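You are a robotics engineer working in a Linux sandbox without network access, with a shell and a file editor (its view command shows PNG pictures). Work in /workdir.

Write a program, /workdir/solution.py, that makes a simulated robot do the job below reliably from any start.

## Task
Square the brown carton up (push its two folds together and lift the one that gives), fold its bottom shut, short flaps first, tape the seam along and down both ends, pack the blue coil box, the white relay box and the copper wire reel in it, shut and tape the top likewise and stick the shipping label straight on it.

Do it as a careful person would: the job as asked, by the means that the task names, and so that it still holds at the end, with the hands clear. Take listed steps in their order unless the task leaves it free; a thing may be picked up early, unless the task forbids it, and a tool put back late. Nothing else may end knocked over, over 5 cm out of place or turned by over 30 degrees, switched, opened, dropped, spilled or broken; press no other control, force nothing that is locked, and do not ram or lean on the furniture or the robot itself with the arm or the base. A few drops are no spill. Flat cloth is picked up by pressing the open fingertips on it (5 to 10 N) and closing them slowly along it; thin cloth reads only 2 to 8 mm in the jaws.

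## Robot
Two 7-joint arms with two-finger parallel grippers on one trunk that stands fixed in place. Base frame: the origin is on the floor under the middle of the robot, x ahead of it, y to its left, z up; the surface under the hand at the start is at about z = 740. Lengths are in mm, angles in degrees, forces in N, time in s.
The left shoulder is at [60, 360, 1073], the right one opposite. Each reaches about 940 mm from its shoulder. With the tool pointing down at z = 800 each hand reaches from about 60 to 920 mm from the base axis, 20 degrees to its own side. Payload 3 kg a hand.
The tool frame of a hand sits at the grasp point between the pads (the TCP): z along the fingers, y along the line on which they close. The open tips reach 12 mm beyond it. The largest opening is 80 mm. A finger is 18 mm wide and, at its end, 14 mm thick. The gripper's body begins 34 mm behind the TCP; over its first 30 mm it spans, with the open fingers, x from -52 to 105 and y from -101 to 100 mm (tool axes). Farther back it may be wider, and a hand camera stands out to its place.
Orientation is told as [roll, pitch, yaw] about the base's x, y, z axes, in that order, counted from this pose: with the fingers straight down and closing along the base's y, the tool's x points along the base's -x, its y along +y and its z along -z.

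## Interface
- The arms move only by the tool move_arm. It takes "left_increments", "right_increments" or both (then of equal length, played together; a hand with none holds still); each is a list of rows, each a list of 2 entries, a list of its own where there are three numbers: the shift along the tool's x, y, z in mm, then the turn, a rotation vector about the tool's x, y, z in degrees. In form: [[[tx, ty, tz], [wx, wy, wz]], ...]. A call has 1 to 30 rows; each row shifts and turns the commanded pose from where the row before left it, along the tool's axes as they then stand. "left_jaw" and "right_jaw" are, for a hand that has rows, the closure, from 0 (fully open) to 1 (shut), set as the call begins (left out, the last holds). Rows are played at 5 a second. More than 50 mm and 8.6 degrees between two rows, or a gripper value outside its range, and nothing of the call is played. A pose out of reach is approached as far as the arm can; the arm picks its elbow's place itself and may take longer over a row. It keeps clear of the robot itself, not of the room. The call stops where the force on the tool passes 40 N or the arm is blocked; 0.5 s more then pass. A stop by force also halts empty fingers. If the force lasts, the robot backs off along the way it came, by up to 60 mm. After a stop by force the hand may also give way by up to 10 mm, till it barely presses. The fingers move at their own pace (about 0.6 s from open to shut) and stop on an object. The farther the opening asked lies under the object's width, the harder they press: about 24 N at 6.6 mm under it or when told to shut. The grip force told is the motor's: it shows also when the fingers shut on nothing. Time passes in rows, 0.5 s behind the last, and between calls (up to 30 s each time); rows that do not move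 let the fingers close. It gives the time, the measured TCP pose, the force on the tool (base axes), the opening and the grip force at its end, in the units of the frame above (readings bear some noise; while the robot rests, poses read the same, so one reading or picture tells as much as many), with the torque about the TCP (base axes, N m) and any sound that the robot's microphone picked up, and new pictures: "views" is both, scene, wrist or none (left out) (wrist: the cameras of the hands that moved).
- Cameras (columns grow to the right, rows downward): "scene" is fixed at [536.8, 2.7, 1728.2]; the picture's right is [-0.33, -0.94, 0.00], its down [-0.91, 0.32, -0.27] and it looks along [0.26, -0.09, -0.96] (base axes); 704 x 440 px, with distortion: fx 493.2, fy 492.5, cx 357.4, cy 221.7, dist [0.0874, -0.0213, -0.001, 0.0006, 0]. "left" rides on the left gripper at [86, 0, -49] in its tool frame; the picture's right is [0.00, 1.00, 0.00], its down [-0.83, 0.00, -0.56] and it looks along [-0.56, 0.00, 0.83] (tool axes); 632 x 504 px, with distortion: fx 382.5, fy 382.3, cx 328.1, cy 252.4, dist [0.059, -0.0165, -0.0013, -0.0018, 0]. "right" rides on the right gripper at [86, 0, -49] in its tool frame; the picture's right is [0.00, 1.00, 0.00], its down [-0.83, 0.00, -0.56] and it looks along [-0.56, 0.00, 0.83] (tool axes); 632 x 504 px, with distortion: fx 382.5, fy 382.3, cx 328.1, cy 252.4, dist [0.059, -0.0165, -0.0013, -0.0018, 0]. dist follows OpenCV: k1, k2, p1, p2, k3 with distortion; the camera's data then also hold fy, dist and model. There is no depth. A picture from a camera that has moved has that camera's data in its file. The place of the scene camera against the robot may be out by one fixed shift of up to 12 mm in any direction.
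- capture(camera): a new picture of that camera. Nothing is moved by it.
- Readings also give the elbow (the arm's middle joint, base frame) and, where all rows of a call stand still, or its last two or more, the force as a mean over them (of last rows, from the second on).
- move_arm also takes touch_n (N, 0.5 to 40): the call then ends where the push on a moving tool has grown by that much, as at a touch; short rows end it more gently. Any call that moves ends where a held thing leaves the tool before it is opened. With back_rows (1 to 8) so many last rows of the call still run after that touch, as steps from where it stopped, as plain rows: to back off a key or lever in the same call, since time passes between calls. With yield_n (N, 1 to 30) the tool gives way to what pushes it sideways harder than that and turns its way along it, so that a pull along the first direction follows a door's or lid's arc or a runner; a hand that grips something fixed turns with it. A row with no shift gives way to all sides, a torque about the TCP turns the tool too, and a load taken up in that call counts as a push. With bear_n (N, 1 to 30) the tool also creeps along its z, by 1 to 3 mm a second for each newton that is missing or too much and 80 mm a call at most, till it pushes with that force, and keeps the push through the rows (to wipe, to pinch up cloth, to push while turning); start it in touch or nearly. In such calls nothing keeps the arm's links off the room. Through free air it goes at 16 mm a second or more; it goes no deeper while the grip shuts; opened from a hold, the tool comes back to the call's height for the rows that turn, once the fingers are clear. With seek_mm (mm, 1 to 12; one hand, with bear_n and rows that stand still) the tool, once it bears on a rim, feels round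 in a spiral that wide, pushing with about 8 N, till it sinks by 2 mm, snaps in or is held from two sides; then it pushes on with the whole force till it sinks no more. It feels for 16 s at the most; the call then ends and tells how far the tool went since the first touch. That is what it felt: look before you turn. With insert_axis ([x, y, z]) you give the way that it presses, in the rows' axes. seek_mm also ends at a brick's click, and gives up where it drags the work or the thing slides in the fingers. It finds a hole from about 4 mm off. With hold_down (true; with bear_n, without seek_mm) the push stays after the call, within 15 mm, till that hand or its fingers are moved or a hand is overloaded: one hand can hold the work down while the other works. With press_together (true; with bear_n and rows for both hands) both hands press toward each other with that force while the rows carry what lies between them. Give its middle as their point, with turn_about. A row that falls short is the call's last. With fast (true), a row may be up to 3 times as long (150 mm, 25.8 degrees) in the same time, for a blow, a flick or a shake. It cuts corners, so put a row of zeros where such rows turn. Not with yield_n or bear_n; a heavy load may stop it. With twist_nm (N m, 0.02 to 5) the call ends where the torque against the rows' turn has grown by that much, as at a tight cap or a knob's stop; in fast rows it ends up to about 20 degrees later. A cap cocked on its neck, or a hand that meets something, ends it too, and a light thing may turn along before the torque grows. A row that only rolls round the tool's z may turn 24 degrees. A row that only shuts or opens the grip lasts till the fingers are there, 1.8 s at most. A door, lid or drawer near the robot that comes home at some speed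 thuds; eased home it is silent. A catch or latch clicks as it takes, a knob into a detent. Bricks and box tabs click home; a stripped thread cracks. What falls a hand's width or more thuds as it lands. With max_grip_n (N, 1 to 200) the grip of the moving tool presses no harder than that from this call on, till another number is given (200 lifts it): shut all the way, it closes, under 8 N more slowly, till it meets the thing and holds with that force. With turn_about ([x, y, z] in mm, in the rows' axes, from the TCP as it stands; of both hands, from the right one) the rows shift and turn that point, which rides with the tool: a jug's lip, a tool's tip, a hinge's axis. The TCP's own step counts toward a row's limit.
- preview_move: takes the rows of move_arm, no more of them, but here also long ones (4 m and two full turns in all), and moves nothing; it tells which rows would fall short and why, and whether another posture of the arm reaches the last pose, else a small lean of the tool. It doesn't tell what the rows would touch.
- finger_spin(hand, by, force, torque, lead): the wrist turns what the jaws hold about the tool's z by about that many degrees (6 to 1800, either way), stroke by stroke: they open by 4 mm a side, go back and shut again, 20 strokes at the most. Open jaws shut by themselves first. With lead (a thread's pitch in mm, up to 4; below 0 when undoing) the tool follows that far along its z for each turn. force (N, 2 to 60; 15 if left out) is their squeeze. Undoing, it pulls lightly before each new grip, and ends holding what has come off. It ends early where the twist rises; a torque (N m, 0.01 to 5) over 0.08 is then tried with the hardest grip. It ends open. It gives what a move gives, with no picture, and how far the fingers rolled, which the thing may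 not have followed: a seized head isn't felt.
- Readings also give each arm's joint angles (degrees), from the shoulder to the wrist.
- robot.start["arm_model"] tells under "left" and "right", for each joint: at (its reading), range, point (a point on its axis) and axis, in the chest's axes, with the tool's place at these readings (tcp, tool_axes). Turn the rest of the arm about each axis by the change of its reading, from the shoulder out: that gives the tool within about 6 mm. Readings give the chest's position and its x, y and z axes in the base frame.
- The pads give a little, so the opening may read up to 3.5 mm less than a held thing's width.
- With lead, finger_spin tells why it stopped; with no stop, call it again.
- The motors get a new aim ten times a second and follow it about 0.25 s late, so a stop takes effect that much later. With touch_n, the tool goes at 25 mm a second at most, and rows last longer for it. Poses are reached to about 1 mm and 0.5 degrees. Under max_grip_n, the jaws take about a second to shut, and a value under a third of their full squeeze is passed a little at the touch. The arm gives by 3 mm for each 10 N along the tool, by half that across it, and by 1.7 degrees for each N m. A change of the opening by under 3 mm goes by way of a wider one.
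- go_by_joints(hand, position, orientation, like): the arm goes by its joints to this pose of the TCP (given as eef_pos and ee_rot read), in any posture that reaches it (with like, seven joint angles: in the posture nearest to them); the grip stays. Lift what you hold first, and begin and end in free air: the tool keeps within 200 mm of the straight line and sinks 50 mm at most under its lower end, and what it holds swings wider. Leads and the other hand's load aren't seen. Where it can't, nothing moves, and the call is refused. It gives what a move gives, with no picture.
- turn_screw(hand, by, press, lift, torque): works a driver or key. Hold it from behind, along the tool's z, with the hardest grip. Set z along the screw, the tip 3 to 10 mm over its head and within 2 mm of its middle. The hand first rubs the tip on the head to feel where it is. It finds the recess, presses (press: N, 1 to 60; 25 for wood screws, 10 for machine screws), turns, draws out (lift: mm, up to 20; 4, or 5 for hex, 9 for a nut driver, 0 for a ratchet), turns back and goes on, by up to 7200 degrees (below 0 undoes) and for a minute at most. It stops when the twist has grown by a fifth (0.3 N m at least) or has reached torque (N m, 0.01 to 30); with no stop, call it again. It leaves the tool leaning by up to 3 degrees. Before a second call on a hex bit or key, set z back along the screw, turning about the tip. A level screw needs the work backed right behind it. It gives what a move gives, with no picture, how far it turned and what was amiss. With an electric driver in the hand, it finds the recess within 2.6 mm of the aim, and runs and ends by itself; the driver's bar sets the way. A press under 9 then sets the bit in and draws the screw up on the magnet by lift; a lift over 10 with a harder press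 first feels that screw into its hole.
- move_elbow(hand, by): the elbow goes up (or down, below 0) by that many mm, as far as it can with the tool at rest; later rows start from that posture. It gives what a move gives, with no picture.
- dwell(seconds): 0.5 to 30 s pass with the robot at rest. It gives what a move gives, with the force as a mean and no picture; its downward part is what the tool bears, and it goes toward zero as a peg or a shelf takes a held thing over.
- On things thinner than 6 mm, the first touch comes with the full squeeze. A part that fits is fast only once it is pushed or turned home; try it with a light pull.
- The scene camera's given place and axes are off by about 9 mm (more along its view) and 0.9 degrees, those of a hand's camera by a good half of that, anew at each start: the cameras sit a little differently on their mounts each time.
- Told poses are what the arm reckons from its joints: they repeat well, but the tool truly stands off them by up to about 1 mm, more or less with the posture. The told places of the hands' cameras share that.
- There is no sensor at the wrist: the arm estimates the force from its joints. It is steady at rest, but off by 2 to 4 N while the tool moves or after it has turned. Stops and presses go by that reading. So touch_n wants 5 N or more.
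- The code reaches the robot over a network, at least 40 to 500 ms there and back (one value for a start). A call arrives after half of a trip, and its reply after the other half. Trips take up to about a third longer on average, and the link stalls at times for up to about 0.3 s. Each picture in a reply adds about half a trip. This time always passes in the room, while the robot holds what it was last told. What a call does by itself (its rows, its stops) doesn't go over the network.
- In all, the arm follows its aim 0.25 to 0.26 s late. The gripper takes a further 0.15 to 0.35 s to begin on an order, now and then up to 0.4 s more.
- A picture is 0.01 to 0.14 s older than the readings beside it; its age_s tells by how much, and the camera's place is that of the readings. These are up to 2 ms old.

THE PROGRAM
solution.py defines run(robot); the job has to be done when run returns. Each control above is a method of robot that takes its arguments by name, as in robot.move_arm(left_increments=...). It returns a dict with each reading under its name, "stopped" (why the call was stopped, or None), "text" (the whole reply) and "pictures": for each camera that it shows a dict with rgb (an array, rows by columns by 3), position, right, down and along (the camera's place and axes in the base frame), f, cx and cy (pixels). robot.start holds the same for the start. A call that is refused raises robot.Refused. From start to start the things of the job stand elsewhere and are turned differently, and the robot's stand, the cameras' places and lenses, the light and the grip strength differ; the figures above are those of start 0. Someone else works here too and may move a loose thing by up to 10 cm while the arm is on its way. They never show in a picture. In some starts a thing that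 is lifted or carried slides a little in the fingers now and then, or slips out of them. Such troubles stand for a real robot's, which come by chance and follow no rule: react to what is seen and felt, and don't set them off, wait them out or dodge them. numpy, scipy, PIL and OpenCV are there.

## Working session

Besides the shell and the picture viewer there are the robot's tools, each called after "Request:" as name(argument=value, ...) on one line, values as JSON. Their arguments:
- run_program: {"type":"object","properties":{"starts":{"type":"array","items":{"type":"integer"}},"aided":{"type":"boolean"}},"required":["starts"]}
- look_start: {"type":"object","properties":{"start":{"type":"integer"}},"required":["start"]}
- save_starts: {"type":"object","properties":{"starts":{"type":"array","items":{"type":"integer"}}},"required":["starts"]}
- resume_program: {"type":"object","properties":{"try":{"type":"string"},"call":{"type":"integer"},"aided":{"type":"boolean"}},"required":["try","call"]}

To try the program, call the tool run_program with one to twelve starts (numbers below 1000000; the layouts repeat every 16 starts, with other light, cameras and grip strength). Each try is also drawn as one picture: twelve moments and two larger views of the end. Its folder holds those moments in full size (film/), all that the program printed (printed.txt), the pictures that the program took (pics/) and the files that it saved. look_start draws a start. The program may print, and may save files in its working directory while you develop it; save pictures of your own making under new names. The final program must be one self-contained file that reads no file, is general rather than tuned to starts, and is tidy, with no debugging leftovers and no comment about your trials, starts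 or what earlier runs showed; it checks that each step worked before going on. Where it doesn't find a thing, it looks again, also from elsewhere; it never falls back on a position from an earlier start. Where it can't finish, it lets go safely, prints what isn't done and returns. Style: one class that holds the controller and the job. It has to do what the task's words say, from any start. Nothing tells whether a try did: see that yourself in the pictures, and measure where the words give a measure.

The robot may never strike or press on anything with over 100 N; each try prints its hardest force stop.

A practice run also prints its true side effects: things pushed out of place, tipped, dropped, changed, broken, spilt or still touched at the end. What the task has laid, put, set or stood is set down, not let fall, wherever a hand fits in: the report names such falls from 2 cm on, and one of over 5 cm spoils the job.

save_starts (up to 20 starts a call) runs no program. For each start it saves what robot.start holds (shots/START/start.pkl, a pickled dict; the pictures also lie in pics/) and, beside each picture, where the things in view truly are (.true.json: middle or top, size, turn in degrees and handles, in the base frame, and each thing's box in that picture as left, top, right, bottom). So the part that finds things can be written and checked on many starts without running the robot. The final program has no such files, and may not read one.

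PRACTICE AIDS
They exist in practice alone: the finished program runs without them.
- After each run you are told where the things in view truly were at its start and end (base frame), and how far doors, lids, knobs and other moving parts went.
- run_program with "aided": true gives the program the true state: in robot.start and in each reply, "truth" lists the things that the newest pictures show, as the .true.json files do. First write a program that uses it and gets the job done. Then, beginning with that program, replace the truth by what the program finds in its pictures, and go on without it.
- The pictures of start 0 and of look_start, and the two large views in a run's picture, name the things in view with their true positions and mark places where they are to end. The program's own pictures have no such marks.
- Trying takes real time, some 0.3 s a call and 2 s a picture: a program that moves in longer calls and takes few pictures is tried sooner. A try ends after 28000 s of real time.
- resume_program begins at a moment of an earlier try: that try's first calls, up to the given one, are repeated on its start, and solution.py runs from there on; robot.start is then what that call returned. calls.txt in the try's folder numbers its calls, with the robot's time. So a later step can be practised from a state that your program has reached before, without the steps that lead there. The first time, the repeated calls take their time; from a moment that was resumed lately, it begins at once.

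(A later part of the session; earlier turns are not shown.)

```bash
cd /workdir; cat src/1_head* src/2_motion*
```

```text
"""Erect a carton, tape its bottom, pack three goods, tape its top and label it.

Lengths are in mm and angles in degrees, in the robot's base frame. A pose is a pair
(position, rotation matrix); a place on the table is an array (x, y, yaw). Round the
standing carton, s runs along the seam away from the robot and w across it to the left.
"""

from itertools import product
from types import SimpleNamespace

import cv2
import numpy as np
from scipy.spatial import ConvexHull
from scipy.spatial.transform import Rotation

X, Y, Z = np.eye(3)
HANDS = {"left": 1, "right": -1}
TOOL_DOWN = np.diag([-1.0, 1.0, -1.0])
TABLE = 740.4
HOVER = 115.0  # how far back from a grasp the hand stops to look

# Places that suit the arms' reach: for standing the carton up, for working on it, for flipping it.
STANDING = np.array([655.0, -130.0, 0.0])
WORK = np.array([680.0, -120.0, -30.0])
FLIPPING = np.array([660.0, -130.0, 0.0])

# Carton: half the inner length and width, card thickness, flap length, half wall heights.
LONG, SHORT, CARD, FLAP, LONG_WALL, SHORT_WALL = 110.0, 75.0, 3.5, 76.0, 50.5, 47.0
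FAR, LEFT, NEAR, RIGHT = 4, 5, 6, 7  # a carton's state: x, y, yaw, corner angle, these flaps
MIDDLE = {"bottom up": 866.5, "upright": 792.5, "on end": 853.9}

BLUE, WHITE, REEL = "blue coil box", "white relay box", "copper wire reel"
GUN, LABEL = "tape gun", "shipping label"


# ---------------------------------------------------------------- geometry

def vec(*values):
    return np.array(values, float)


def unit(v):
    return v / np.linalg.norm(v)


def sin(angle):
    return np.sin(np.radians(angle))


def cos(angle):
    return np.cos(np.radians(angle))


def wrap(angle, middle=0.0, period=360.0):
    """The angle equal to this one, modulo the period, that is nearest to the middle."""
    return (angle - middle + period / 2) % period - period / 2 + middle


def azimuth(v):
    return np.degrees(np.arctan2(v[1], v[0]))


def axes(yaw):
    """The level directions ahead and to the left at this yaw."""
    return vec(cos(yaw), sin(yaw), 0), vec(-sin(yaw), cos(yaw), 0)


def turn(axis, angle):
    return Rotation.from_rotvec(axis * np.radians(angle)).as_matrix()


def frame(z, x):
    """The tool rotation with the fingers along z and the camera on the side of x."""
    z = unit(z)
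    x = unit(x - z * (x @ z))
    return np.column_stack([x, np.cross(z, x), z])


def leaning(side, lean):
    """Fingers down, camera on this side, the hand leaning that way by so many degrees."""
    return frame(-Z * cos(lean) - side * sin(lean), side)


def at_tip(point, rotation, x=0.0, y=0.0):
    """The pose that puts this spot of the fingers' end on the point."""
    return point - rotation @ vec(x, y, 12), rotation


def shifted(pose, shift):
    return pose[0] + shift, pose[1]


def looking(eye, target):
    """The pose of a hand whose camera stands at the eye and looks at the target."""
    along = unit(target - eye)
    side = -unit(vec(along[0], along[1], 0))
    rotation = leaning(side, np.degrees(np.arccos(-along[2])) - 34)
    return eye - rotation @ vec(86, 0, -49), rotation


def on_table(place, height=0.0):
    return vec(place[0], place[1], TABLE + height)


def placed(points, place):
    return points @ np.array([*axes(place[2]), Z]) + on_table(place)


def block(x, y, z, spacing=np.inf):
    """Corners of a block with these ranges, or a lattice of points through it."""
    ranges = [np.linspace(r[0], r[-1], len(r) + int((r[-1] - r[0]) / spacing)) for r in (x, y, z)]
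    return np.array(list(product(*ranges)))


def level_grid(middle, half, cell):
    rows, columns = np.mgrid[-half[0]:half[0] + 1, -half[1]:half[1] + 1]
    return middle + cell * np.dstack([rows, columns, 0 * rows])


def plate(length, width, *heights):
    return block((-length / 2, length / 2), (-width / 2, width / 2), heights)


def disc(radius, *heights, x=0.0, y=0.0):
    return np.array([(x + radius * cos(a), y + radius * sin(a), height)
                     for height in heights for a in range(0, 360, 15)])


def prism(points):
    """An obstacle: the upright prism round these points, up to the highest of them."""
    return ConvexHull(points[:, :2]).equations, points[:, 2].max()


def distances(points, obstacles):
    least = np.full(points.shape[:-1], np.inf)
    for sides, top in obstacles:
        beside = (points[..., :2] @ sides[:, :2].T + sides[:, 2]).max(axis=-1)
        least = np.minimum(least, np.maximum(beside, points[..., 2] - top))
    return least


def clearance(points, obstacles):
    return distances(points, obstacles).min()


def hand_parts(opening, spacing=np.inf):
    """Blocks of the gripper in its tool frame: four of the fingers, body, plug, camera, wrist."""
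    gap = opening / 2
    finger = [block((-9, 9), (gap, gap + 14), (-9, 12), spacing),
              block((-11, 11), (gap, gap + 24), (-34, -9), spacing)]
    return [*finger, *(part * vec(1, -1, 1) for part in finger),
            block((-31, 31), (-101, 101), (-100, -34), spacing),
            block((-52, -31), (-11, 11), (-100, -45), spacing),
            block((70, 105), (-22, 22), (-70, -34), spacing),
            block((-45, 45), (-45, 45), (-240, -100), 2 * spacing)]


def hand_points(poses, opening):
    points = np.vstack(hand_parts(opening, 18))
    return np.vstack([position + points @ rotation.T for position, rotation in poses])


def shoulder(hand):
    return vec(60, 360 * HANDS[hand], 1073)


def spare_reach(hand, pose):
    """How much farther the wrist could stretch at this pose."""
    fingers = pose[1][:, 2]
    arm = pose[0] - 210 * fingers - shoulder(hand)
    along = arm @ fingers
    return 719 - np.hypot(along, np.linalg.norm(arm - along * fingers) - 88)


def wrist_roll(hand, pose):
    """The hand's heading against its arm's; the wrist turns from about -115 to 205."""
    return wrap(azimuth(pose[1][:, 1]) - 90 - azimuth(pose[0] - shoulder(hand)), 45)


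def reaches(hand, poses):
    return all(spare_reach(hand, pose) > 12 and -100 < wrist_roll(hand, pose) < 197
               for pose in poses)


def solve(residuals, start, prior, spread, noise):
    """Robust Gauss-Newton steps on residuals in pixels, with a Gaussian prior."""
    x = start.copy()
    for _ in range(3):
        r = residuals(x)
        slope = np.column_stack([(residuals(x + step) - r) / 0.01 for step in 0.01 * np.eye(len(x))])
        weighted = slope.T / (1 + (r / noise) ** 2) / 4
        x -= np.linalg.solve(weighted @ slope + np.diag(spread ** -2.0),
                             weighted @ r + (x - prior) / spread ** 2)
    return x


def ramp(value, low, high):
    return np.clip((value - low) / (high - low), 0, 1)


# ---------------------------------------------------------------- poses at the carton

def at_left_fold(site, lean, out, up):
    """The left fingers as a stop at the left fold of the lying carton."""
    w = axes(site[2])[1]
    return at_tip(on_table(site, up) + w * (LONG + out), leaning(w, lean), x=-9)


def at_right_fold(site, angle, press, up=0.0):
    """The right fingers pushing at the right fold, as it rises about the lower wall's edge."""
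    w = axes(site[2])[1]
    out = LONG + 2 * SHORT * cos(angle) + CARD * sin(angle) - press
    return at_tip(on_table(site, 2 * SHORT * sin(angle) - 5 + up) - w * out, leaning(w, 0), x=9)


def astride_fold(site, angle, press, aside=0.0):
    """The right jaws, 50 mm open, astride the risen fold and pressing it toward its hinge."""
    u, w = axes(site[2])
    lean = np.interp(angle, [90, 150], [15, 0])
    drop = 50 * sin(lean)
    if angle < 90 - lean:
        aside += drop * sin(lean) / cos(lean) - CARD * sin(angle)
    else:
        aside += ((drop - CARD) * cos(angle) - CARD) / sin(angle)
    fold = on_table(site, 6.6 - drop) - w * LONG + (Z * sin(angle) - w * cos(angle)) * (2 * SHORT - press)
    return at_tip(fold + w * aside, frame(w * sin(lean) - Z * cos(lean), -u), y=-25)


def squeezing(point, yaw, half, pitch):
    """Both hands' fingertips on two opposite walls, this far to either side of the point."""
    s, w = axes(yaw)
    down = s * sin(pitch) - Z * cos(pitch)
    return [at_tip(point + side * w * half, frame(down * cos(42) - side * w * sin(42), side * w), x=-9)
            for side in HANDS.values()]


def tumbling(tumble, start, end, progress, lift, press):
    """Both hands' poses part of the way through a turn of the carton between them."""
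    place, angle = start + (end - start) * progress, tumble.angle * progress
    s, w = axes(place[2])
    middle = on_table(place, tumble.heights[0] * cos(angle) + tumble.heights[1] * abs(sin(angle)) + lift)
    point = middle + turn(w, angle) @ (s * tumble.grip[0] + Z * tumble.grip[1])
    return squeezing(point, place[2], tumble.half - press, tumble.pitch - angle)


# Turns of the carton between both hands: the angle, the heights of its middle before and after,
# half its width, the grip's place (ahead, up) from its middle, and the hands' pitch at first.
STAND_UP = SimpleNamespace(angle=90, heights=(78.5, 126.1), half=113.5, grip=(-15, 36.5), pitch=50)
SWIVEL = SimpleNamespace(angle=0, heights=(126.1, 0), half=78.5, grip=(-20, 15), pitch=25)
ONTO_END = SimpleNamespace(angle=-90, heights=(126.1, 113.5), half=78.5, grip=(0, 16), pitch=-40)
ONTO_BOTTOM = SimpleNamespace(angle=-90, heights=(113.5, 52.1), half=78.5, grip=(16, 50), pitch=-52)


def outside_flap(hinge, out, angle, radius, lean, gap=0.0):
    """Fingers on the outer face of a flap; while it hangs outward, their side rides its edge."""
    along, face = Z * cos(angle) - out * sin(angle), out * cos(angle) + Z * sin(angle)
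    rotation = leaning(out, lean)
    if angle < -lean:
        edge = hinge + along * FLAP + face * CARD
        return at_tip(edge + rotation[:, 2] * (FLAP - radius) + out * (gap + 2), rotation, x=-9)
    return at_tip(hinge + along * radius + face * (CARD + gap), rotation,
                  x=9 if face @ rotation[:, 0] < 0 else -9)


def inside_flap(hinge, out, angle, radius, lean, gap=0.0):
    """Fingertips on the inner face of a flap."""
    along, face = Z * cos(angle) - out * sin(angle), out * cos(angle) + Z * sin(angle)
    return at_tip(hinge + along * radius - face * gap, leaning(out, lean), x=9)


def rolling(top, yaw, along, height, slope, pitch, press):
    """The right hand's pose that presses the gun's roller on a point of the seam's line.

    The surface there faces `slope` degrees from up toward +s; the gun points `pitch` degrees
    down. `press` is about the force, by which the arm and the gun in the jaws give way.
    """
    s, w = axes(yaw)
    normal = s * sin(slope) + Z * cos(slope)
    ahead, back = s * cos(pitch) - Z * sin(pitch), s * sin(pitch) + Z * cos(pitch)
    roller = top + s * along + Z * height + 12 * normal - press * (0.4 * normal + back * (back @ normal))
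    return roller - 178 * ahead + 36 * back, frame(w, -ahead)


# ---------------------------------------------------------------- models

def carton_plates(state, stance):
    """The corners of the carton's four walls and eight flaps, for a state and a stance.

    Lying, its place is that of the wall on the table; else that of its middle.
    """
    across = SHORT * vec(cos(state[3]), sin(state[3]), 0)
    corners = np.array([LONG * X - across, LONG * X + across, across - LONG * X, -LONG * X - across])
    along = np.roll(corners, -1, axis=0) - corners
    along /= np.linalg.norm(along, axis=1, keepdims=True)
    out = np.cross(along, Z)
    ends = np.stack([corners, np.roll(corners, -1, axis=0)], axis=1)
    rim = np.outer([SHORT_WALL, LONG_WALL] * 2, Z)

    def slabs(ends, span, thickness):
        steps = np.stack([0 * span, span, thickness, span + thickness], axis=1)
        return (ends[:, :, None] + steps[:, None]).reshape(4, 8, 3)

    plates = [slabs(ends - rim[:, None], 2 * rim, CARD * out)]
    lower = np.full(4, 0.0 if stance in ("lying", "bottom up") else 90.0)
    for up, angles in ((1, state[4:8, None]), (-1, lower[:, None])):
        face = out * cos(angles) + up * Z * sin(angles)
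        hinge = (ends + (up * rim + CARD / 2 * (out - face))[:, None]
                 + 3 * np.stack([along, -along], axis=1))
        plates.append(slabs(hinge, FLAP * (up * Z * cos(angles) - out * sin(angles)), CARD * face))
    plates = np.concatenate(plates)
    if stance == "lying":
        return placed((plates + across) @ np.array([-Y, Z, -X]) + CARD * Z, state)
    if stance == "on end":
        plates = plates @ np.array([-Z, Y, X])
    return placed(plates + (MIDDLE[stance] - TABLE) * Z, state)


# How each thing looks: `zones` are areas of one tone each, painted in order inside a margin
# of the tone `round`; the outline of `parts` is an edge in `feature`; `solids` are obstacles.
# For the goods, `pack` is the hand's lean, the grip's shift from the middle and its depth,
# then the fingers' place (s, w, height) in the carton and their lean along the seam.
THINGS = {
    BLUE: SimpleNamespace(
        size=(95, 52, 36), period=180, round="not blue", feature="not blue",
        zones=[("blue", plate(95, 52, 36)), ("light", plate(80, 38, 36))],
        parts=[plate(80, 38, 36)], solids=[plate(95, 52, 0, 36)],
        pack=(20, 30, 12, (60, 50, 45.6), 27)),
    WHITE: SimpleNamespace(
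        size=(70, 45, 34), period=180, round="table", feature="bright",
        zones=[("white", plate(70, 45, 34)), ("print", plate(48, 26, 34))],
        parts=[plate(70, 45, 34)], solids=[plate(70, 45, 0, 34)],
        pack=(20, 15, 12, (-6, 50, 34.6), 0)),
    REEL: SimpleNamespace(
        size=(50, 50, 40), period=1, round="not dark", feature="dark",
        zones=[("dark", disc(25, 40))],
        parts=[disc(25, 40)], solids=[disc(25, 0, 40)],
        pack=(-33, 0, 16, (-6, -35, 31.6), 0)),
    GUN: SimpleNamespace(  # its place is that of the grip on its handle
        period=360, round="not red", feature="red",
        zones=[("card", disc(52, 52, x=74, y=24)), ("red", disc(35, 53, x=74, y=24)),
               ("red", block((-110, 8), (-10, 10), (43,)))],
        parts=[disc(35.5, 53, x=74, y=24), block((-116, 14), (-10, 10), (15, 42))],
        solids=[disc(54, 0, 58, x=74, y=24), block((-116, 30), (-11, 40), (0, 44)),
                block((110, 192), (-50, 10), (0, 58))]),
    LABEL: SimpleNamespace(  # its yaw points from its free end into the feeder
        period=360, round="any", feature="bright",
        zones=[("dark", block((-14, 92), (-58, 58), (74.6,))), ("light", plate(100, 64, 74.6))],
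        parts=[plate(100, 64, 74.6)],
        solids=[block((-26, 96), (-61, 61), (0, 75)), plate(100, 64, 0, 75)]),
}
GOODS = (BLUE, WHITE, REEL)

# Edge features: weights on (warmth, redness, brightness), their range, the least step.
FEATURES = {
    "card": ((1, 0, 0), 0.05, 0.45, 0.15),
    "not blue": ((1, 0, 0), -0.8, -0.05, 0.2),
    "red": ((0, 1, 0), 0.4, 0.9, 0.15),
    "bright": ((0, 0, 1), -1.0, 1.5, 0.06),
    "dark": ((-1, 0, -1), -0.5, 1.0, 0.2),
}


class CartonPacker:
    """The controller of both arms, the vision and the job.

    A step that goes wrong raises RuntimeError; it is then tried again from what is seen.
    """

    def __init__(self, robot):
        self.robot = robot
        self.readings = robot.start
        self.aim = {hand: self.pose(hand) for hand in HANDS}
        self.heard = ""
        self.pictures = {}
        self.grey = {}
        self.mounts = {camera: np.zeros(6) for camera in ("scene", *HANDS)}
        self.places = {}
        self.clutter = []
        self.table = None
        self.carton = None
        self.stance = "lying"
        self.site = None
        self.held = {}

    # ------------------------------------------------------------ motion

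    def pose(self, hand):
        angles = Rotation.from_euler("xyz", self.readings[hand + "_ee_rot"], degrees=True)
        return vec(*self.readings[hand + "_eef_pos"]), angles.as_matrix() @ TOOL_DOWN

    def force(self, hand):
        return vec(*self.readings.get(hand + "_mean force", self.readings[hand + "_wrist_force"]))

    def opening(self, hand):
        return self.readings[hand + "_gripper_width"]

    def call(self, control, **arguments):
        """Work one control; keep its readings, sounds and pictures."""
        try:
            reply = getattr(self.robot, control)(**arguments)
        except self.robot.Refused as refusal:
            raise RuntimeError(f"{control} was refused: {refusal}") from refusal
        if control != "capture":
            self.readings = reply
            self.pictures = {}
        self.heard += str(reply.get("heard") or "")
        for camera, shot in (reply.get("pictures") or {}).items():
            self.pictures[camera] = self.develop(camera, shot)
        return reply

    def move(self, left=None, right=None, step=40, degrees=8, rest=0, jaws=None, views=None,
             touch=None):
        """Lead the hands through poses in step with each other; True if a touch ended it."""
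        paths = {hand: [path] if isinstance(path, tuple) else list(path)
                 for hand, path in (("left", left), ("right", right)) if path is not None}
        length = max(map(len, paths.values()))
        paths = {hand: [self.aim[hand], *path, *path[-1:] * (length - len(path))]
                 for hand, path in paths.items()}
        rows = {hand: [] for hand in paths}
        for leg in range(length):
            shifts = {hand: path[leg + 1][0] - path[leg][0] for hand, path in paths.items()}
            turns = {hand: Rotation.from_matrix(path[leg][1].T @ path[leg + 1][1]).as_rotvec(True)
                     for hand, path in paths.items()}
            count = int(np.ceil(max(max(np.linalg.norm(shifts[hand]) / step,
                                        np.linalg.norm(turns[hand]) / degrees) for hand in paths)
                                - 1e-6))
            for hand, k in product(paths, range(count)):
                turned = Rotation.from_rotvec(turns[hand] * k / count, degrees=True).as_matrix()
                shift = (paths[hand][leg][1] @ turned).T @ shifts[hand] / count
                rows[hand].append([shift.tolist(), (turns[hand] / count).tolist()])
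        total = max(1, max(map(len, rows.values())) + rest)
        options = {hand + "_jaw": 1 - opening / 80 for hand, opening in (jaws or {}).items()}
        if touch:
            options["touch_n"] = touch
        self.heard = ""
        for first in range(0, total, 30):
            if views and first + 30 >= total:
                options["views"] = views
            for hand in rows:
                padded = rows[hand] + [[[0, 0, 0], [0, 0, 0]]] * (total - len(rows[hand]))
                options[hand + "_increments"] = padded[first:first + 30]
            reply = self.call("move_arm", **options)
            trouble = reply["stopped"] or next((k for k in reply if "out of reach" in k), None)
            if trouble:
                self.aim.update({hand: self.pose(hand) for hand in paths})
                if touch and "touch" in trouble:
                    return True
                raise RuntimeError(trouble)
        self.aim.update({hand: path[-1] for hand, path in paths.items()})
        return False

    def travel(self, left=None, right=None, **options):
        """Move through free air, turning each wrist the way it can, and take up any drift."""
        paths = {}
        for hand, path in (("left", left), ("right", right)):
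            if path is None:
                continue
            paths[hand] = [path] if isinstance(path, tuple) else list(path)
            start, end = self.aim[hand], paths[hand][0]
            rolls = wrist_roll(hand, start), wrist_roll(hand, end)
            if abs(rolls[1] - rolls[0]) > 120:
                middle = (start[0] + end[0]) / 2
                heading = azimuth(middle - shoulder(hand)) + np.mean(rolls)
                paths[hand].insert(0, (middle, leaning(-axes(heading)[0], 0)))
        self.move(**paths, rest=1, **options)
        for hand in paths:
            if hand not in self.held and np.linalg.norm(self.pose(hand)[0] - self.aim[hand][0]) > 2.5:
                self.aim[hand] = self.pose(hand)

    def grip(self, hand, opening):
        """Set the jaws, wait for them, and return the opening that they reach."""
        self.move(**{hand: self.aim[hand]}, rest=4, jaws={hand: opening})
        return self.opening(hand)

    def rise(self, *hands, height=960):
        """Lift the hands straight up, and inward only as far as their reach asks."""
        goals = {}
        for hand in hands:
            goal = shifted(self.aim[hand], Z * max(0, height - self.aim[hand][0][2]))
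            while spare_reach(hand, goal) < 10:
                goal = shifted(goal, 5 * unit(shoulder(hand) - goal[0]))
            goals[hand] = goal
        self.move(**goals)

    def park(self, *hands):
        """Take the hands out of the scene camera's view of the table."""
        self.travel(**{hand: (vec(370, 540 * HANDS[hand], 1030), TOOL_DOWN) for hand in hands},
                    views="scene")

    def lookout(self, hand):
        """The pose from which a hand's camera sees the whole carton from its own side."""
        return looking(vec(575, -120 + 290 * HANDS[hand], 1130), on_table(WORK, 100))

    def unwind(self, hand):
        """Bring the arm, in free air, to a plain posture with its elbow up."""
        position, rotation = self.aim[hand]
        angles = Rotation.from_matrix(rotation @ TOOL_DOWN).as_euler("xyz", degrees=True)
        like = [azimuth(position - shoulder(hand)), 10, 0, 110, 0, 60, -wrist_roll(hand, self.aim[hand])]
        self.call("go_by_joints", hand=hand, position=position.tolist(),
                  orientation=angles.tolist(), like=[float(angle) for angle in like])
        self.aim[hand] = self.pose(hand)
```

```bash
cd /workdir; cat src/3_vision* src/4_plan*
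```

```text
    # ------------------------------------------------------------ pictures

    def develop(self, camera, shot):
        """An undistorted picture as warmth, redness and brightness against the table's grey."""
        lens = np.array([[shot["f"], 0, shot["cx"]], [0, shot.get("fy", shot["f"]), shot["cy"]],
                         [0, 0, 1]])
        height, width = np.shape(shot["rgb"])[:2]
        maps = cv2.initUndistortRectifyMap(lens, vec(*shot.get("dist", [0] * 5)), None, lens,
                                           (width, height), cv2.CV_32FC1)
        rgb = cv2.remap(np.float32(shot["rgb"]), *maps, cv2.INTER_LINEAR)
        red, green, blue = cv2.split(np.log(cv2.GaussianBlur(rgb, (0, 0), 0.6) + 10))
        seen = np.uint8((maps[0] > 2) & (maps[0] < width - 3) & (maps[1] > 2) & (maps[1] < height - 3))
        picture = SimpleNamespace(
            camera=camera, lens=lens, seen=seen, eye=vec(*shot["position"]),
            axes=np.array([shot["right"], shot["down"], shot["along"]], float),
            colours=cv2.merge([red - blue, red - green, green]))
        self.hide_robot(picture)
        if camera not in self.grey:
            bench = block((600, 900), (-450, 300), (TABLE,), 10)
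            colours, visible = self.sample(picture, bench[None])
            colours = colours[visible & (abs(colours[..., 0] + 0.05) < 0.25)]
            self.grey[camera] = np.median(colours[colours[:, 2] > np.percentile(colours[:, 2], 25)], axis=0)
        picture.colours -= self.grey[camera]
        return picture

    def hide_robot(self, picture):
        """Mark what the robot's own hands and arms cover as unseen."""
        ball = np.array([unit(vec(*v)) for v in product((-1, 0, 1), repeat=3) if any(v)])
        for hand in HANDS:
            position, rotation = self.pose(hand)
            parts = [position + part @ rotation.T for part in hand_parts(self.opening(hand))]
            if hand == picture.camera:
                parts = parts[:4]
            else:
                joints = [position - 120 * rotation[:, 2], position - 220 * rotation[:, 2],
                          vec(*self.readings[hand + "_elbow"])]
                parts += [np.vstack([a + radius * ball, b + radius * ball])
                          for a, b, radius in zip(joints, joints[1:], (60, 105))]
            for part in parts:
                pixels, depth = self.project(picture, part)
                if (depth > 15).sum() > 2:
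                    hull = cv2.convexHull(np.int32(pixels[depth > 15]))
                    cv2.fillConvexPoly(picture.seen, hull, 0)
                    cv2.polylines(picture.seen, [hull], True, 0, 30 if hand == picture.camera else 10)

    def camera_pose(self, picture, mount=None):
        """The camera's place and axes, with the error of its mount taken out."""
        mount = self.mounts[picture.camera] if mount is None else mount
        return (picture.eye + mount[:3] @ picture.axes,
                cv2.Rodrigues(np.radians(mount[3:]))[0] @ picture.axes)

    def project(self, picture, points, mount=None):
        eye, view = self.camera_pose(picture, mount)
        rays = (points - eye) @ (picture.lens @ view).T
        return rays[..., :2] / np.maximum(rays[..., 2:], 1), rays[..., 2]

    def sample(self, picture, points, blur=0.0):
        """The colours at a grid of points, and whether each of them is in sight."""
        pixels = np.float32(self.project(picture, points)[0])
        colours = cv2.GaussianBlur(picture.colours, (0, 0), blur) if blur > 0.6 else picture.colours
        return (cv2.remap(colours, pixels, None, cv2.INTER_LINEAR),
                cv2.remap(picture.seen, pixels, None, cv2.INTER_NEAREST) > 0)

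    def top_view(self, picture, middle, half, cell):
        """The picture on a level grid round a point: its tones, and which cells are seen."""
        scale = picture.lens[0, 0] / np.linalg.norm(middle - picture.eye)
        colours, seen = self.sample(picture, level_grid(middle, half, cell), 0.45 * cell * scale)
        warmth, redness, brightness = cv2.split(colours)

        def kernel(size):
            return cv2.getStructuringElement(cv2.MORPH_ELLIPSE, (int(size / cell) | 1,) * 2)

        blank = cv2.morphologyEx(brightness, cv2.MORPH_CLOSE, kernel(16))
        raised = blank - cv2.morphologyEx(blank, cv2.MORPH_OPEN, kernel(56))
        plain = ramp(abs(warmth), 0.4, 0.2)
        dark = plain * ramp(brightness, -0.3, -0.55)
        light = plain * ramp(blank, -0.45, -0.2)
        tones = {"card": ramp(warmth, 0.15, 0.4), "red": ramp(redness, 0.55, 0.8),
                 "blue": ramp(warmth, -0.2, -0.5), "dark": dark, "light": light,
                 "white": light * ramp(raised, 0.02, 0.12), "any": np.ones_like(dark),
                 "table": plain * ramp(blank, -0.7, -0.45) * ramp(raised, 0.2, 0.06),
                 "print": plain * ramp(cv2.blur(blank - brightness, (5, 5)), 0.03, 0.12)}
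        tones.update({"not " + name: 1 - tone for name, tone in tones.items()})
        return tones, np.float32(seen)

    def search(self, zones, margin, middle, span, yaws, pictures, cell, taken=()):
        """The place near the middle where a painted shape best fits the pictures, and its score.

        `zones(place)` gives the shape as a list of (tone, convex parts). It can't stand
        within the obstacles that are `taken`.
        """
        corners = np.vstack([part for _, parts in zones(vec(*middle, 0)) for part in parts])
        level = vec(*middle, np.median(corners[:, 2]))
        radius = int((np.linalg.norm(corners - level, axis=1).max() * 1.15 + 14) / cell)
        shifts = np.int32(np.broadcast_to(span, 2) / cell)
        views = [self.top_view(picture, level, shifts + radius, cell) for picture in pictures]
        free = distances(level_grid(vec(*middle, TABLE), shifts, cell), taken) > 12
        best = (-1.0, None)
        for yaw in yaws:
            shape = zones(vec(*middle, yaw))
            names = [margin] + [tone for tone, _ in shape]
            match, sight = np.zeros((2, len(names), *(2 * shifts + 1)), np.float32)
            for picture, (tones, seen) in zip(pictures, views):
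                eye = self.camera_pose(picture)[0]
                canvas = np.zeros((2 * radius + 1,) * 2, np.uint8)
                for index, (_, parts) in enumerate(shape, 2):
                    for part in parts:
                        flat = eye + (part - eye) * (eye[2] - level[2]) / (eye[2] - part[:, 2:])
                        hull = np.int32(((flat - level)[:, 1::-1] / cell + radius) * 16)
                        cv2.fillConvexPoly(canvas, cv2.convexHull(hull), index, shift=4)
                distance = cv2.distanceTransform(np.uint8(canvas == 0), cv2.DIST_L2, 3)
                canvas[(distance > 0) & (distance * cell < 14)] = 1
                for index, name in enumerate(names):
                    zone = np.float32(canvas == index + 1)
                    zone /= max(zone.sum(), 1)
                    match[index] += cv2.matchTemplate(tones[name] * seen, zone, cv2.TM_CCORR)
                    sight[index] += cv2.matchTemplate(seen, zone, cv2.TM_CCORR)
            score = np.prod((match + 0.01) / (sight + 0.03), axis=0) * (sight.min(axis=0) > 0.45) * free
            peak = np.unravel_index(score.argmax(), score.shape)
            if score[peak] > best[0]:
                best = (float(score[peak]), vec(*(middle + (peak - shifts) * cell), yaw))
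        return best

    def edges(self, picture, parts, feature, leeway):
        """Where the picture shows the outline of these convex parts, within a leeway in mm.

        Returns the number of outline points in sight and, for those found, how they mix
        two of the parts' corners, their pixels and their normals.
        """
        corners = np.vstack(list(parts))
        pixels, depth = self.project(picture, corners)
        if depth.min() < 15:
            return 0, None
        outline, pairs, first = np.zeros_like(picture.seen), [], 0
        for part in parts:
            own = np.float32(pixels[first:first + len(part)])
            hull = cv2.convexHull(own, returnPoints=False)[:, 0]
            cv2.fillConvexPoly(outline, np.int32(own[hull] * 16), 1, shift=4)
            pairs += zip(hull + first, np.roll(hull, -1) + first)
            first += len(part)
        pairs = np.array(pairs)
        sides = pixels[pairs[:, 1]] - pixels[pairs[:, 0]]
        lengths = np.linalg.norm(sides, axis=1)
        counts = np.clip(lengths / 6 + 0.8, 0, 80).astype(int)
        if not counts.any():
            return 0, None
        share = np.concatenate([(np.arange(n) + 0.5) / n for n in counts if n])[:, None]
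        pairs, along = np.repeat(pairs, counts, 0), np.repeat(sides / (lengths[:, None] + 1e-9), counts, 0)
        normals = along[:, ::-1] * (1, -1)
        spots, depth = self.project(picture, corners[pairs[:, 0]] * (1 - share) + corners[pairs[:, 1]] * share)
        width = max(2.0, leeway * picture.lens[0, 0] / np.median(depth))
        offsets = np.arange(-int(width) - 3, int(width) + 3.1, 0.5)
        lines = np.float32(spots[:, None] + normals[:, None] * offsets[:, None])
        beyond = cv2.remap(outline, lines, None, cv2.INTER_NEAREST)[:, (offsets > 2) & (offsets < 6)]
        usable = cv2.remap(picture.seen, lines, None, cv2.INTER_NEAREST).all(axis=1) & ~beyond.any(axis=1)
        weights, low, high, least = FEATURES[feature]
        profile = sum(cv2.remap(picture.colours, np.float32(lines + k * along[:, None]), None,
                                cv2.INTER_LINEAR) for k in (-1.5, 0, 1.5)) @ vec(*weights) / 3
        profile = cv2.GaussianBlur(np.clip(profile, low, high), (7, 1), 1.5)
        fall, offsets = profile[:, :-6] - profile[:, 6:], offsets[3:-3]
        peak = (fall * np.exp(-0.5 * (offsets / width) ** 2))[:, 3:-3].argmax(axis=1) + 3
        window = peak[:, None] + np.arange(-3, 4)
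        near = np.take_along_axis(fall, window, axis=1)
        found = usable & (near[:, 3] > least)
        near = np.maximum(near - near[:, 3:4] / 2, 0) + 1e-9
        spots = spots + normals * ((near * offsets[window]).sum(axis=1) / near.sum(axis=1))[:, None]
        return usable.sum(), (pairs[found], share[found], spots[found], normals[found])

    def misfit(self, picture, parts, found, mount=None):
        """How many pixels the parts' outline lies off the edges found."""
        pairs, share, spots, normals = found
        corners = np.vstack(list(parts))
        points = corners[pairs[:, 0]] * (1 - share) + corners[pairs[:, 1]] * share
        return ((self.project(picture, points, mount)[0] - spots) * normals).sum(axis=1)

    def refine(self, model, feature, guess, spread, pictures, leeways=(6, 3)):
        """Fit a model's outline to the pictures.

        Returns its parameters, the share of its outline that fits, and the edges found.
        """
        state, share, finds = guess, 0.0, []
        for leeway in leeways:
            looks = [(picture, *self.edges(picture, model(state), feature, leeway)) for picture in pictures]
            finds = [(picture, found) for picture, _, found in looks if found and len(found[0])]
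            if not finds:
                return guess, 0.0, []

            def residuals(state):
                parts = model(state)
                return np.concatenate([self.misfit(picture, parts, found) for picture, found in finds])

            state = solve(residuals, state, guess, spread, 0.5 + leeway / 5)
            share = (abs(residuals(state)) < 2.5).sum() / (sum(count for _, count, _ in looks) + 5)
        return state, share, finds

    # ------------------------------------------------------------ finding things

    def spot(self, name, pictures, near=None, span=125):
        """A thing's place and the edges that show it, near a place or anywhere; else None."""
        thing = THINGS[name]

        def zones(place):
            return [(tone, [placed(area, place)]) for tone, area in thing.zones]

        def model(place):
            return [placed(part, place) for part in thing.parts]

        yaws = np.arange(0, thing.period, 10)
        if near is None:
            score, place = self.search(zones, thing.round, vec(760, -120), (220, 660), yaws, pictures, 3.0,
                                       self.solids(*(other for other in self.places if other != name)))
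        else:
            score, place = self.search(zones, thing.round, near[:2], span, yaws + near[2], pictures, 3.0)
        if score < 0.1:
            return None
        yaws = place[2] + (np.arange(-8, 9, 2) if thing.period > 1 else np.zeros(1))
        score, place = self.search(zones, thing.round, place[:2], 12, yaws, pictures, 1.5)
        spread = vec(10, 10, 6 if thing.period > 1 else 0.01)
        place, share, finds = self.refine(model, thing.feature, place, spread, pictures, (4, 2))
        if score < 0.2 or share < 0.4:
            return None
        place[2] = wrap(place[2], 0, thing.period)
        return SimpleNamespace(place=place, model=model, finds=finds, score=score, share=share)

    def spot_carton(self, pictures, guess, span=125, swing=20):
        """The carton's state near a guess, in its present stance, and the edges that show it."""
        stance = self.stance

        def model(state):
            return carton_plates(state, stance)

        def zones(place):
            return [("card", model(vec(*place, *guess[3:])))]

        yaws = guess[2] + np.arange(-swing, swing + 1, 5)
        score, place = self.search(zones, "not card", guess[:2], span, yaws, pictures, 5.0)
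        state = vec(*place, *guess[3:])
        if stance == "lying":
            state = self.scan(state, [3], range(2, 136, 7), pictures)
            spread = vec(15, 15, 5, 8, 0.1, 0.1, 0.1, 0.1)
        else:
            state = self.scan(state, (FAR, LEFT, NEAR, RIGHT), range(-75, 91, 15), pictures)
            spread = vec(15, 15, 5, 3, 10, 10, 10, 10)
        state, share, finds = self.refine(model, "card", state, spread, pictures, (14, 7, 4))
        return SimpleNamespace(place=state, model=model, finds=finds, score=score, share=share)

    def scan(self, state, indices, angles, pictures):
        """Set each of these angles of the carton so that it best covers the card in sight."""
        cards = [cv2.resize((ramp(picture.colours[..., 0], 0.15, 0.4) - 0.5) * picture.seen, None,
                            fx=1 / 3, fy=1 / 3, interpolation=cv2.INTER_AREA) for picture in pictures]

        def cover(index, angle):
            trial = state.copy()
            trial[index] = angle
            plates, total = carton_plates(trial, self.stance), 0.0
            for picture, card in zip(pictures, cards):
                pixels, depth = self.project(picture, plates)
                if depth.min() > 15:
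                    outline = np.zeros(card.shape, np.uint8)
                    for plate_pixels in np.int32((pixels - 1) / 3 * 16):
                        cv2.fillConvexPoly(outline, cv2.convexHull(plate_pixels), 1, shift=4)
                    total += card[outline > 0].sum() * (3 * depth.mean() / picture.lens[0, 0]) ** 2
            return total - 8 * abs(angle - state[index])

        state = state.copy()
        for index in indices:
            state[index] = max([state[index], *angles], key=lambda angle: cover(index, angle))
        return state

    def find_carton(self):
        """Update the carton's state from the newest pictures, or from better ones if need be."""
        guess = self.carton.copy()
        for span, swing in ((125, 15), (250, 45)):
            sight = self.spot_carton(list(self.pictures.values()), guess, span, swing)
            if sight.share > 0.55:
                self.carton = sight.place
                return self.carton
            for camera in ("scene", *HANDS):
                if camera not in self.pictures:
                    self.call("capture", camera=camera)
        raise RuntimeError(f"the carton isn't seen {self.stance}")

    def view_carton(self, jaws=None):
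        """Look at the carton from both sides and from above, with both hands off it."""
        self.travel(self.lookout("left"), self.lookout("right"), jaws=jaws, views="both")
        return self.find_carton()

    def find(self, name):
        """Find a thing anywhere on the table: from above, then from several sides."""
        hands = [hand for hand in HANDS if hand not in self.held and self.aim[hand][0][2] > 950]
        self.park(*hands)
        sight = self.spot(name, [self.pictures["scene"]])
        for hand, y, heading in (("left", 200, 0), ("right", -480, 0), ("right", -200, 0),
                                 ("left", 320, -60), ("right", -560, 50)):
            if sight is None and hand in hands:
                self.travel(**{hand: (vec(560, y, 1060), leaning(-axes(heading)[0], 0))}, views="wrist")
                sight = self.spot(name, [self.pictures[hand]])
                self.park(hand)
        if sight is None:
            raise RuntimeError(f"the {name} isn't seen")
        self.places[name] = sight.place

    def survey(self):
        """Find everything, and calibrate all cameras on what they see in common."""
        self.park(*HANDS)
        scene = self.pictures["scene"]
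        flat = vec(720, -150, 0, 2, 0, 0, 0, 0)
        self.carton = self.spot_carton([scene], flat, 300, 45).place
        if self.spot_carton([scene], self.carton, 30, 5).share < 0.5:
            raise RuntimeError("the flat carton isn't seen")
        self.carton[3] = flat[3]
        for name in (LABEL, GUN, *GOODS):
            self.find(name)
        pictures = [scene]
        middle = np.clip(self.carton[1] - 75, -330, -130)
        for left, right in (((560, middle + 340, 0), (560, middle, 0)),
                            ((660, middle + 330, -75), (690, middle - 190, 75)),
                            ((560, middle + 480, -30), (620, middle + 100, -40))):
            self.travel(*[(vec(x, y, 1000), leaning(-axes(heading)[0], 0))
                          for x, y, heading in (left, right)], views="wrist")
            pictures += self.pictures.values()
        self.calibrate(pictures)
        self.map_table(scene)

    def calibrate(self, pictures):
        """Solve for the errors of the camera mounts together with the places of all things."""
        for span in (45, 9):
            names, sights = ["carton", *THINGS], []
            for picture, (index, name) in product(pictures, enumerate(names)):
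                sight = (self.spot(name, [picture], self.places[name], span) if index
                         else self.spot_carton([picture], self.carton, span, 0))
                if sight and sight.finds and sight.share > 0.5:
                    start = self.places[name] if index else self.carton
                    period = THINGS[name].period if index else 360
                    flip = wrap(start[2], sight.place[2], period) - start[2]
                    sights.append((picture, index, sight, vec(*start[:2], start[2] + flip, *start[3:])))
            cameras = list(self.mounts)

            def residuals(x):
                mounts, shifts = dict(zip(cameras, x[:18].reshape(3, 6))), x[18:].reshape(-1, 3)
                return np.concatenate([
                    self.misfit(picture, sight.model(start + np.pad(shifts[index], (0, len(start) - 3))),
                                sight.finds[0][1], mounts[picture.camera])
                    for picture, index, sight, start in sights])

            spread = np.concatenate([[8, 8, 10, .6, .6, .6], [3, 3, 4, .35, .35, .35] * 2,
                                     *[[50, 50, 1e-3 if name == REEL else 10] for name in names]])
            x = np.concatenate([*self.mounts.values(), np.zeros(3 * len(names))])
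            for noise in (20, 3, 0.8):
                x = solve(residuals, x, 0 * x, spread, noise)
            self.mounts = dict(zip(cameras, x[:18].reshape(3, 6)))
            self.carton[:3] += x[18:21]
            for name, shift in zip(THINGS, x[21:].reshape(-1, 3)):
                self.places[name] = self.places[name] + shift

    def map_table(self, scene):
        """Find the outline of the table, and whatever stands on it besides the job's things."""
        grid = level_grid(vec(760, -100, TABLE), (80, 200), 4.0)
        colours, seen = self.sample(scene, grid)
        known = np.zeros_like(scene.seen)
        for part in (*carton_plates(self.carton, "lying"),
                     *(placed(solid, self.places[name]) for name in THINGS for solid in THINGS[name].solids)):
            cv2.fillConvexPoly(known, cv2.convexHull(np.int32(self.project(scene, part)[0])), 1)
        known = cv2.remap(known, np.float32(self.project(scene, grid)[0]), None, cv2.INTER_NEAREST)
        known = cv2.dilate(known, np.ones((7, 7))) > 0
        bare = seen & (abs(colours[..., 0]) < 0.2) & (colours[..., 2] > -0.42)
        top = cv2.morphologyEx(np.uint8(bare | known), cv2.MORPH_OPEN, np.ones((9, 9)))
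        _, regions = cv2.connectedComponents(top)
        top = regions == np.bincount(regions[known & (top > 0)]).argmax()
        full_rows = np.flatnonzero((top & ~known).sum(axis=1) > 0.3 * (top & ~known).sum(axis=1).max())
        full_columns = np.flatnonzero(top[full_rows].mean(axis=0) > 0.35)
        inside = np.s_[full_rows[0]:full_rows[-1] + 1, full_columns[0]:full_columns[-1] + 1]
        self.table = grid[inside][0, 0, :2], grid[inside][-1, -1, :2]
        odd = seen & ~known & ((abs(colours[..., 0]) > 0.35) | (colours[..., 2] < -0.75))
        count, regions = cv2.connectedComponents(
            cv2.morphologyEx(np.uint8(odd[inside]), cv2.MORPH_OPEN, np.ones((3, 3))))
        self.clutter = [prism(grid[inside][regions == k] + 35 * Z) for k in range(1, count)]

    # ------------------------------------------------------------ planning

    def solids(self, *names):
        return [prism(placed(solid, self.places[name])) for name in names for solid in THINGS[name].solids]

    def obstacles(self, *but):
        """All that stands on the table, except the carton and the things named."""
        return self.clutter + self.solids(*(name for name in self.places if name not in but))

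    def carton_solid(self, state=None, stance=None):
        state = self.carton if state is None else state
        return prism(carton_plates(state, stance or self.stance).reshape(-1, 3))

    def tumble_room(self, tumble, start, end):
        """The points that the hands sweep in a turn of the carton, and their spare reach."""
        pairs = [tumbling(tumble, start, end, progress, 0, press)
                 for progress, press in ((0, -18), (0.5, 0), (1, -18))]
        spare = min(spare_reach(hand, pose) for pair in pairs for hand, pose in zip(HANDS, pair))
        return hand_points([pose for pair in pairs for pose in pair], 44), spare

    def opening_room(self, site):
        """The points that carton and hands sweep from here until it stands, and the spare reach."""
        flat = block((-128, 128), (-262, 112), (0,), 20)
        overfolded = block((-128, 128), (0,), (0, 106), 20) @ np.array([X, Y, Y + Z]) + 112 * Y
        left = [at_left_fold(site, 0, 12, 1), at_left_fold(site, 24, 20, 8)]
        right = [at_right_fold(site, 0, -12, 6), astride_fold(site, 133, 0)]
        hands, spare = self.tumble_room(STAND_UP, site, STANDING)
        points = [placed(flat, self.carton[:3] + (site - self.carton[:3]) * k) for k in (0.25, 0.5, 0.75, 1)]
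        points += [placed(overfolded, site), hand_points(left + right, 56), hands]
        return np.vstack(points), min(spare, *(spare_reach("left", pose) for pose in left),
                                      *(spare_reach("right", pose) for pose in right))

    def working_room(self):
        """The points that carton and hands sweep low over the table once it stands."""
        footprints = [placed(disc(radius, 0), place) for radius in (50, 100, 145) for place in (WORK, STANDING)]
        return np.vstack([*footprints, self.tumble_room(ONTO_END, FLIPPING, FLIPPING)[0],
                          self.tumble_room(ONTO_BOTTOM, FLIPPING, FLIPPING)[0]])

    def choose_site(self):
        """Where to open the carton: in reach, clear of what stays, and with few goods in the way."""
        fixed, goods = self.obstacles(*GOODS), [self.solids(name) for name in GOODS]

        def cost(site):
            points, spare = self.opening_room(site)
            return (30 * max(0, 20 - clearance(points[points[:, 2] < TABLE + 60], fixed))
                    + 30 * max(0, 20 - spare) + 60 * sum(clearance(points, good) < 15 for good in goods)
                    + abs(site - vec(680, -150, 5)) @ vec(0.8, 0.2, 2))

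        return min((vec(*site) for site in product((640, 660, 680, 700), range(-220, 1, 20), (0, 8, 16))), key=cost)

    def grasp_pose(self, name, place, grasp):
        ahead = axes(wrap(place[2], grasp.heading, THINGS[name].period))[0]
        height = THINGS[name].size[2] - grasp.depth
        return at_tip(on_table(place, height) + ahead * grasp.shift, leaning(-ahead, grasp.lean))

    def grasp_room(self, name, place, grasp, obstacles):
        """The room that a hand has on its way to a grasp; negative if it can't get there."""
        pose = self.grasp_pose(name, place, grasp)
        poses = [pose, shifted(pose, -50 * pose[1][:, 2]), shifted(pose, -HOVER * pose[1][:, 2]),
                 shifted(pose, 60 * Z)]
        if not reaches(grasp.hand, poses):
            return -1.0
        return clearance(hand_points(poses, grasp.opening), obstacles)

    def grasps(self, name, place, ways, obstacles):
        """The possible grasps of these ways (hand, lean, shift, depth), the best first."""
        headings = range(0, 360, 30) if name == REEL else (place[2], place[2] + 180)
        options = [SimpleNamespace(hand=hand, lean=lean, shift=shift, depth=depth, heading=heading,
                                   opening=THINGS[name].size[1] + 22)
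                   for (hand, lean, shift, depth), heading in product(ways, headings)]
        rated = []
        for grasp in options:
            room = self.grasp_room(name, place, grasp, obstacles)
            roll = wrist_roll(grasp.hand, self.grasp_pose(name, place, grasp))
            if room > 4:
                rated.append((min(room, 15) - abs(grasp.lean) / 3 - abs(roll - 60) / 30
                              - 10 * (grasp.hand == "right"), grasp))
        return [grasp for _, grasp in sorted(rated, key=lambda pair: -pair[0])]

    def packing_grasps(self, name, place, places=None):
        """The grasps by which a good can be packed, once those before it are gone."""
        open_carton = (self.carton_solid() if self.stance == "upright"
                       else self.carton_solid(vec(*WORK, 90, -62, -62, -62, -62), "upright"))
        obstacles = self.obstacles(*GOODS[:GOODS.index(name) + 1]) + [open_carton]
        return self.grasps(name, place, [("left", *THINGS[name].pack[:3])], obstacles)

    def plan_shift(self, name, keep_free):
        """A grasp and a free place from which a good can be packed later, or None."""
        start, thing = self.places[name], THINGS[name]
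        obstacles = self.obstacles(name) + [self.carton_solid()]
        ways = [(hand, lean, 0, 14) for hand in HANDS for lean in (0, -15, -28)]
        grasps = self.grasps(name, start, ways, obstacles)
        low, high = self.table
        rim = block(*((-size / 2, size / 2) for size in thing.size[:2]), (0,), 15)
        spots = [vec(x, y, yaw) for x, y, yaw in product(
            np.arange(low[0] + 45, 860, 15), np.arange(0, high[1] - 40, 15), range(0, thing.period, 30))]
        spots.sort(key=lambda spot: np.linalg.norm(spot[:2] - (660, 260))
                   + abs(wrap(spot[2] - start[2], 0, thing.period)) / 3)
        for margin, grasp in product((35, 18), grasps[:3]):
            for spot in spots:
                footprint = placed(rim, spot)
                if ((footprint[:, :2] < low + 12).any() or (footprint[:, :2] > high - 12).any()
                        or clearance(footprint, obstacles) < margin
                        or clearance(keep_free, [prism(placed(thing.solids[0], spot))]) < 20):
                    continue
                turns = range(0, 360, 30) if name == REEL else (spot[2], spot[2] + 180)
                for heading in sorted(turns, key=lambda heading: abs(wrap(heading - grasp.heading))):
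                    setting = SimpleNamespace(**{**vars(grasp), "heading": heading})
                    if self.grasp_room(name, spot, setting, obstacles) > 10:
                        if self.packing_grasps(name, spot):
                            return grasp, spot, setting
                        break
        return None
```

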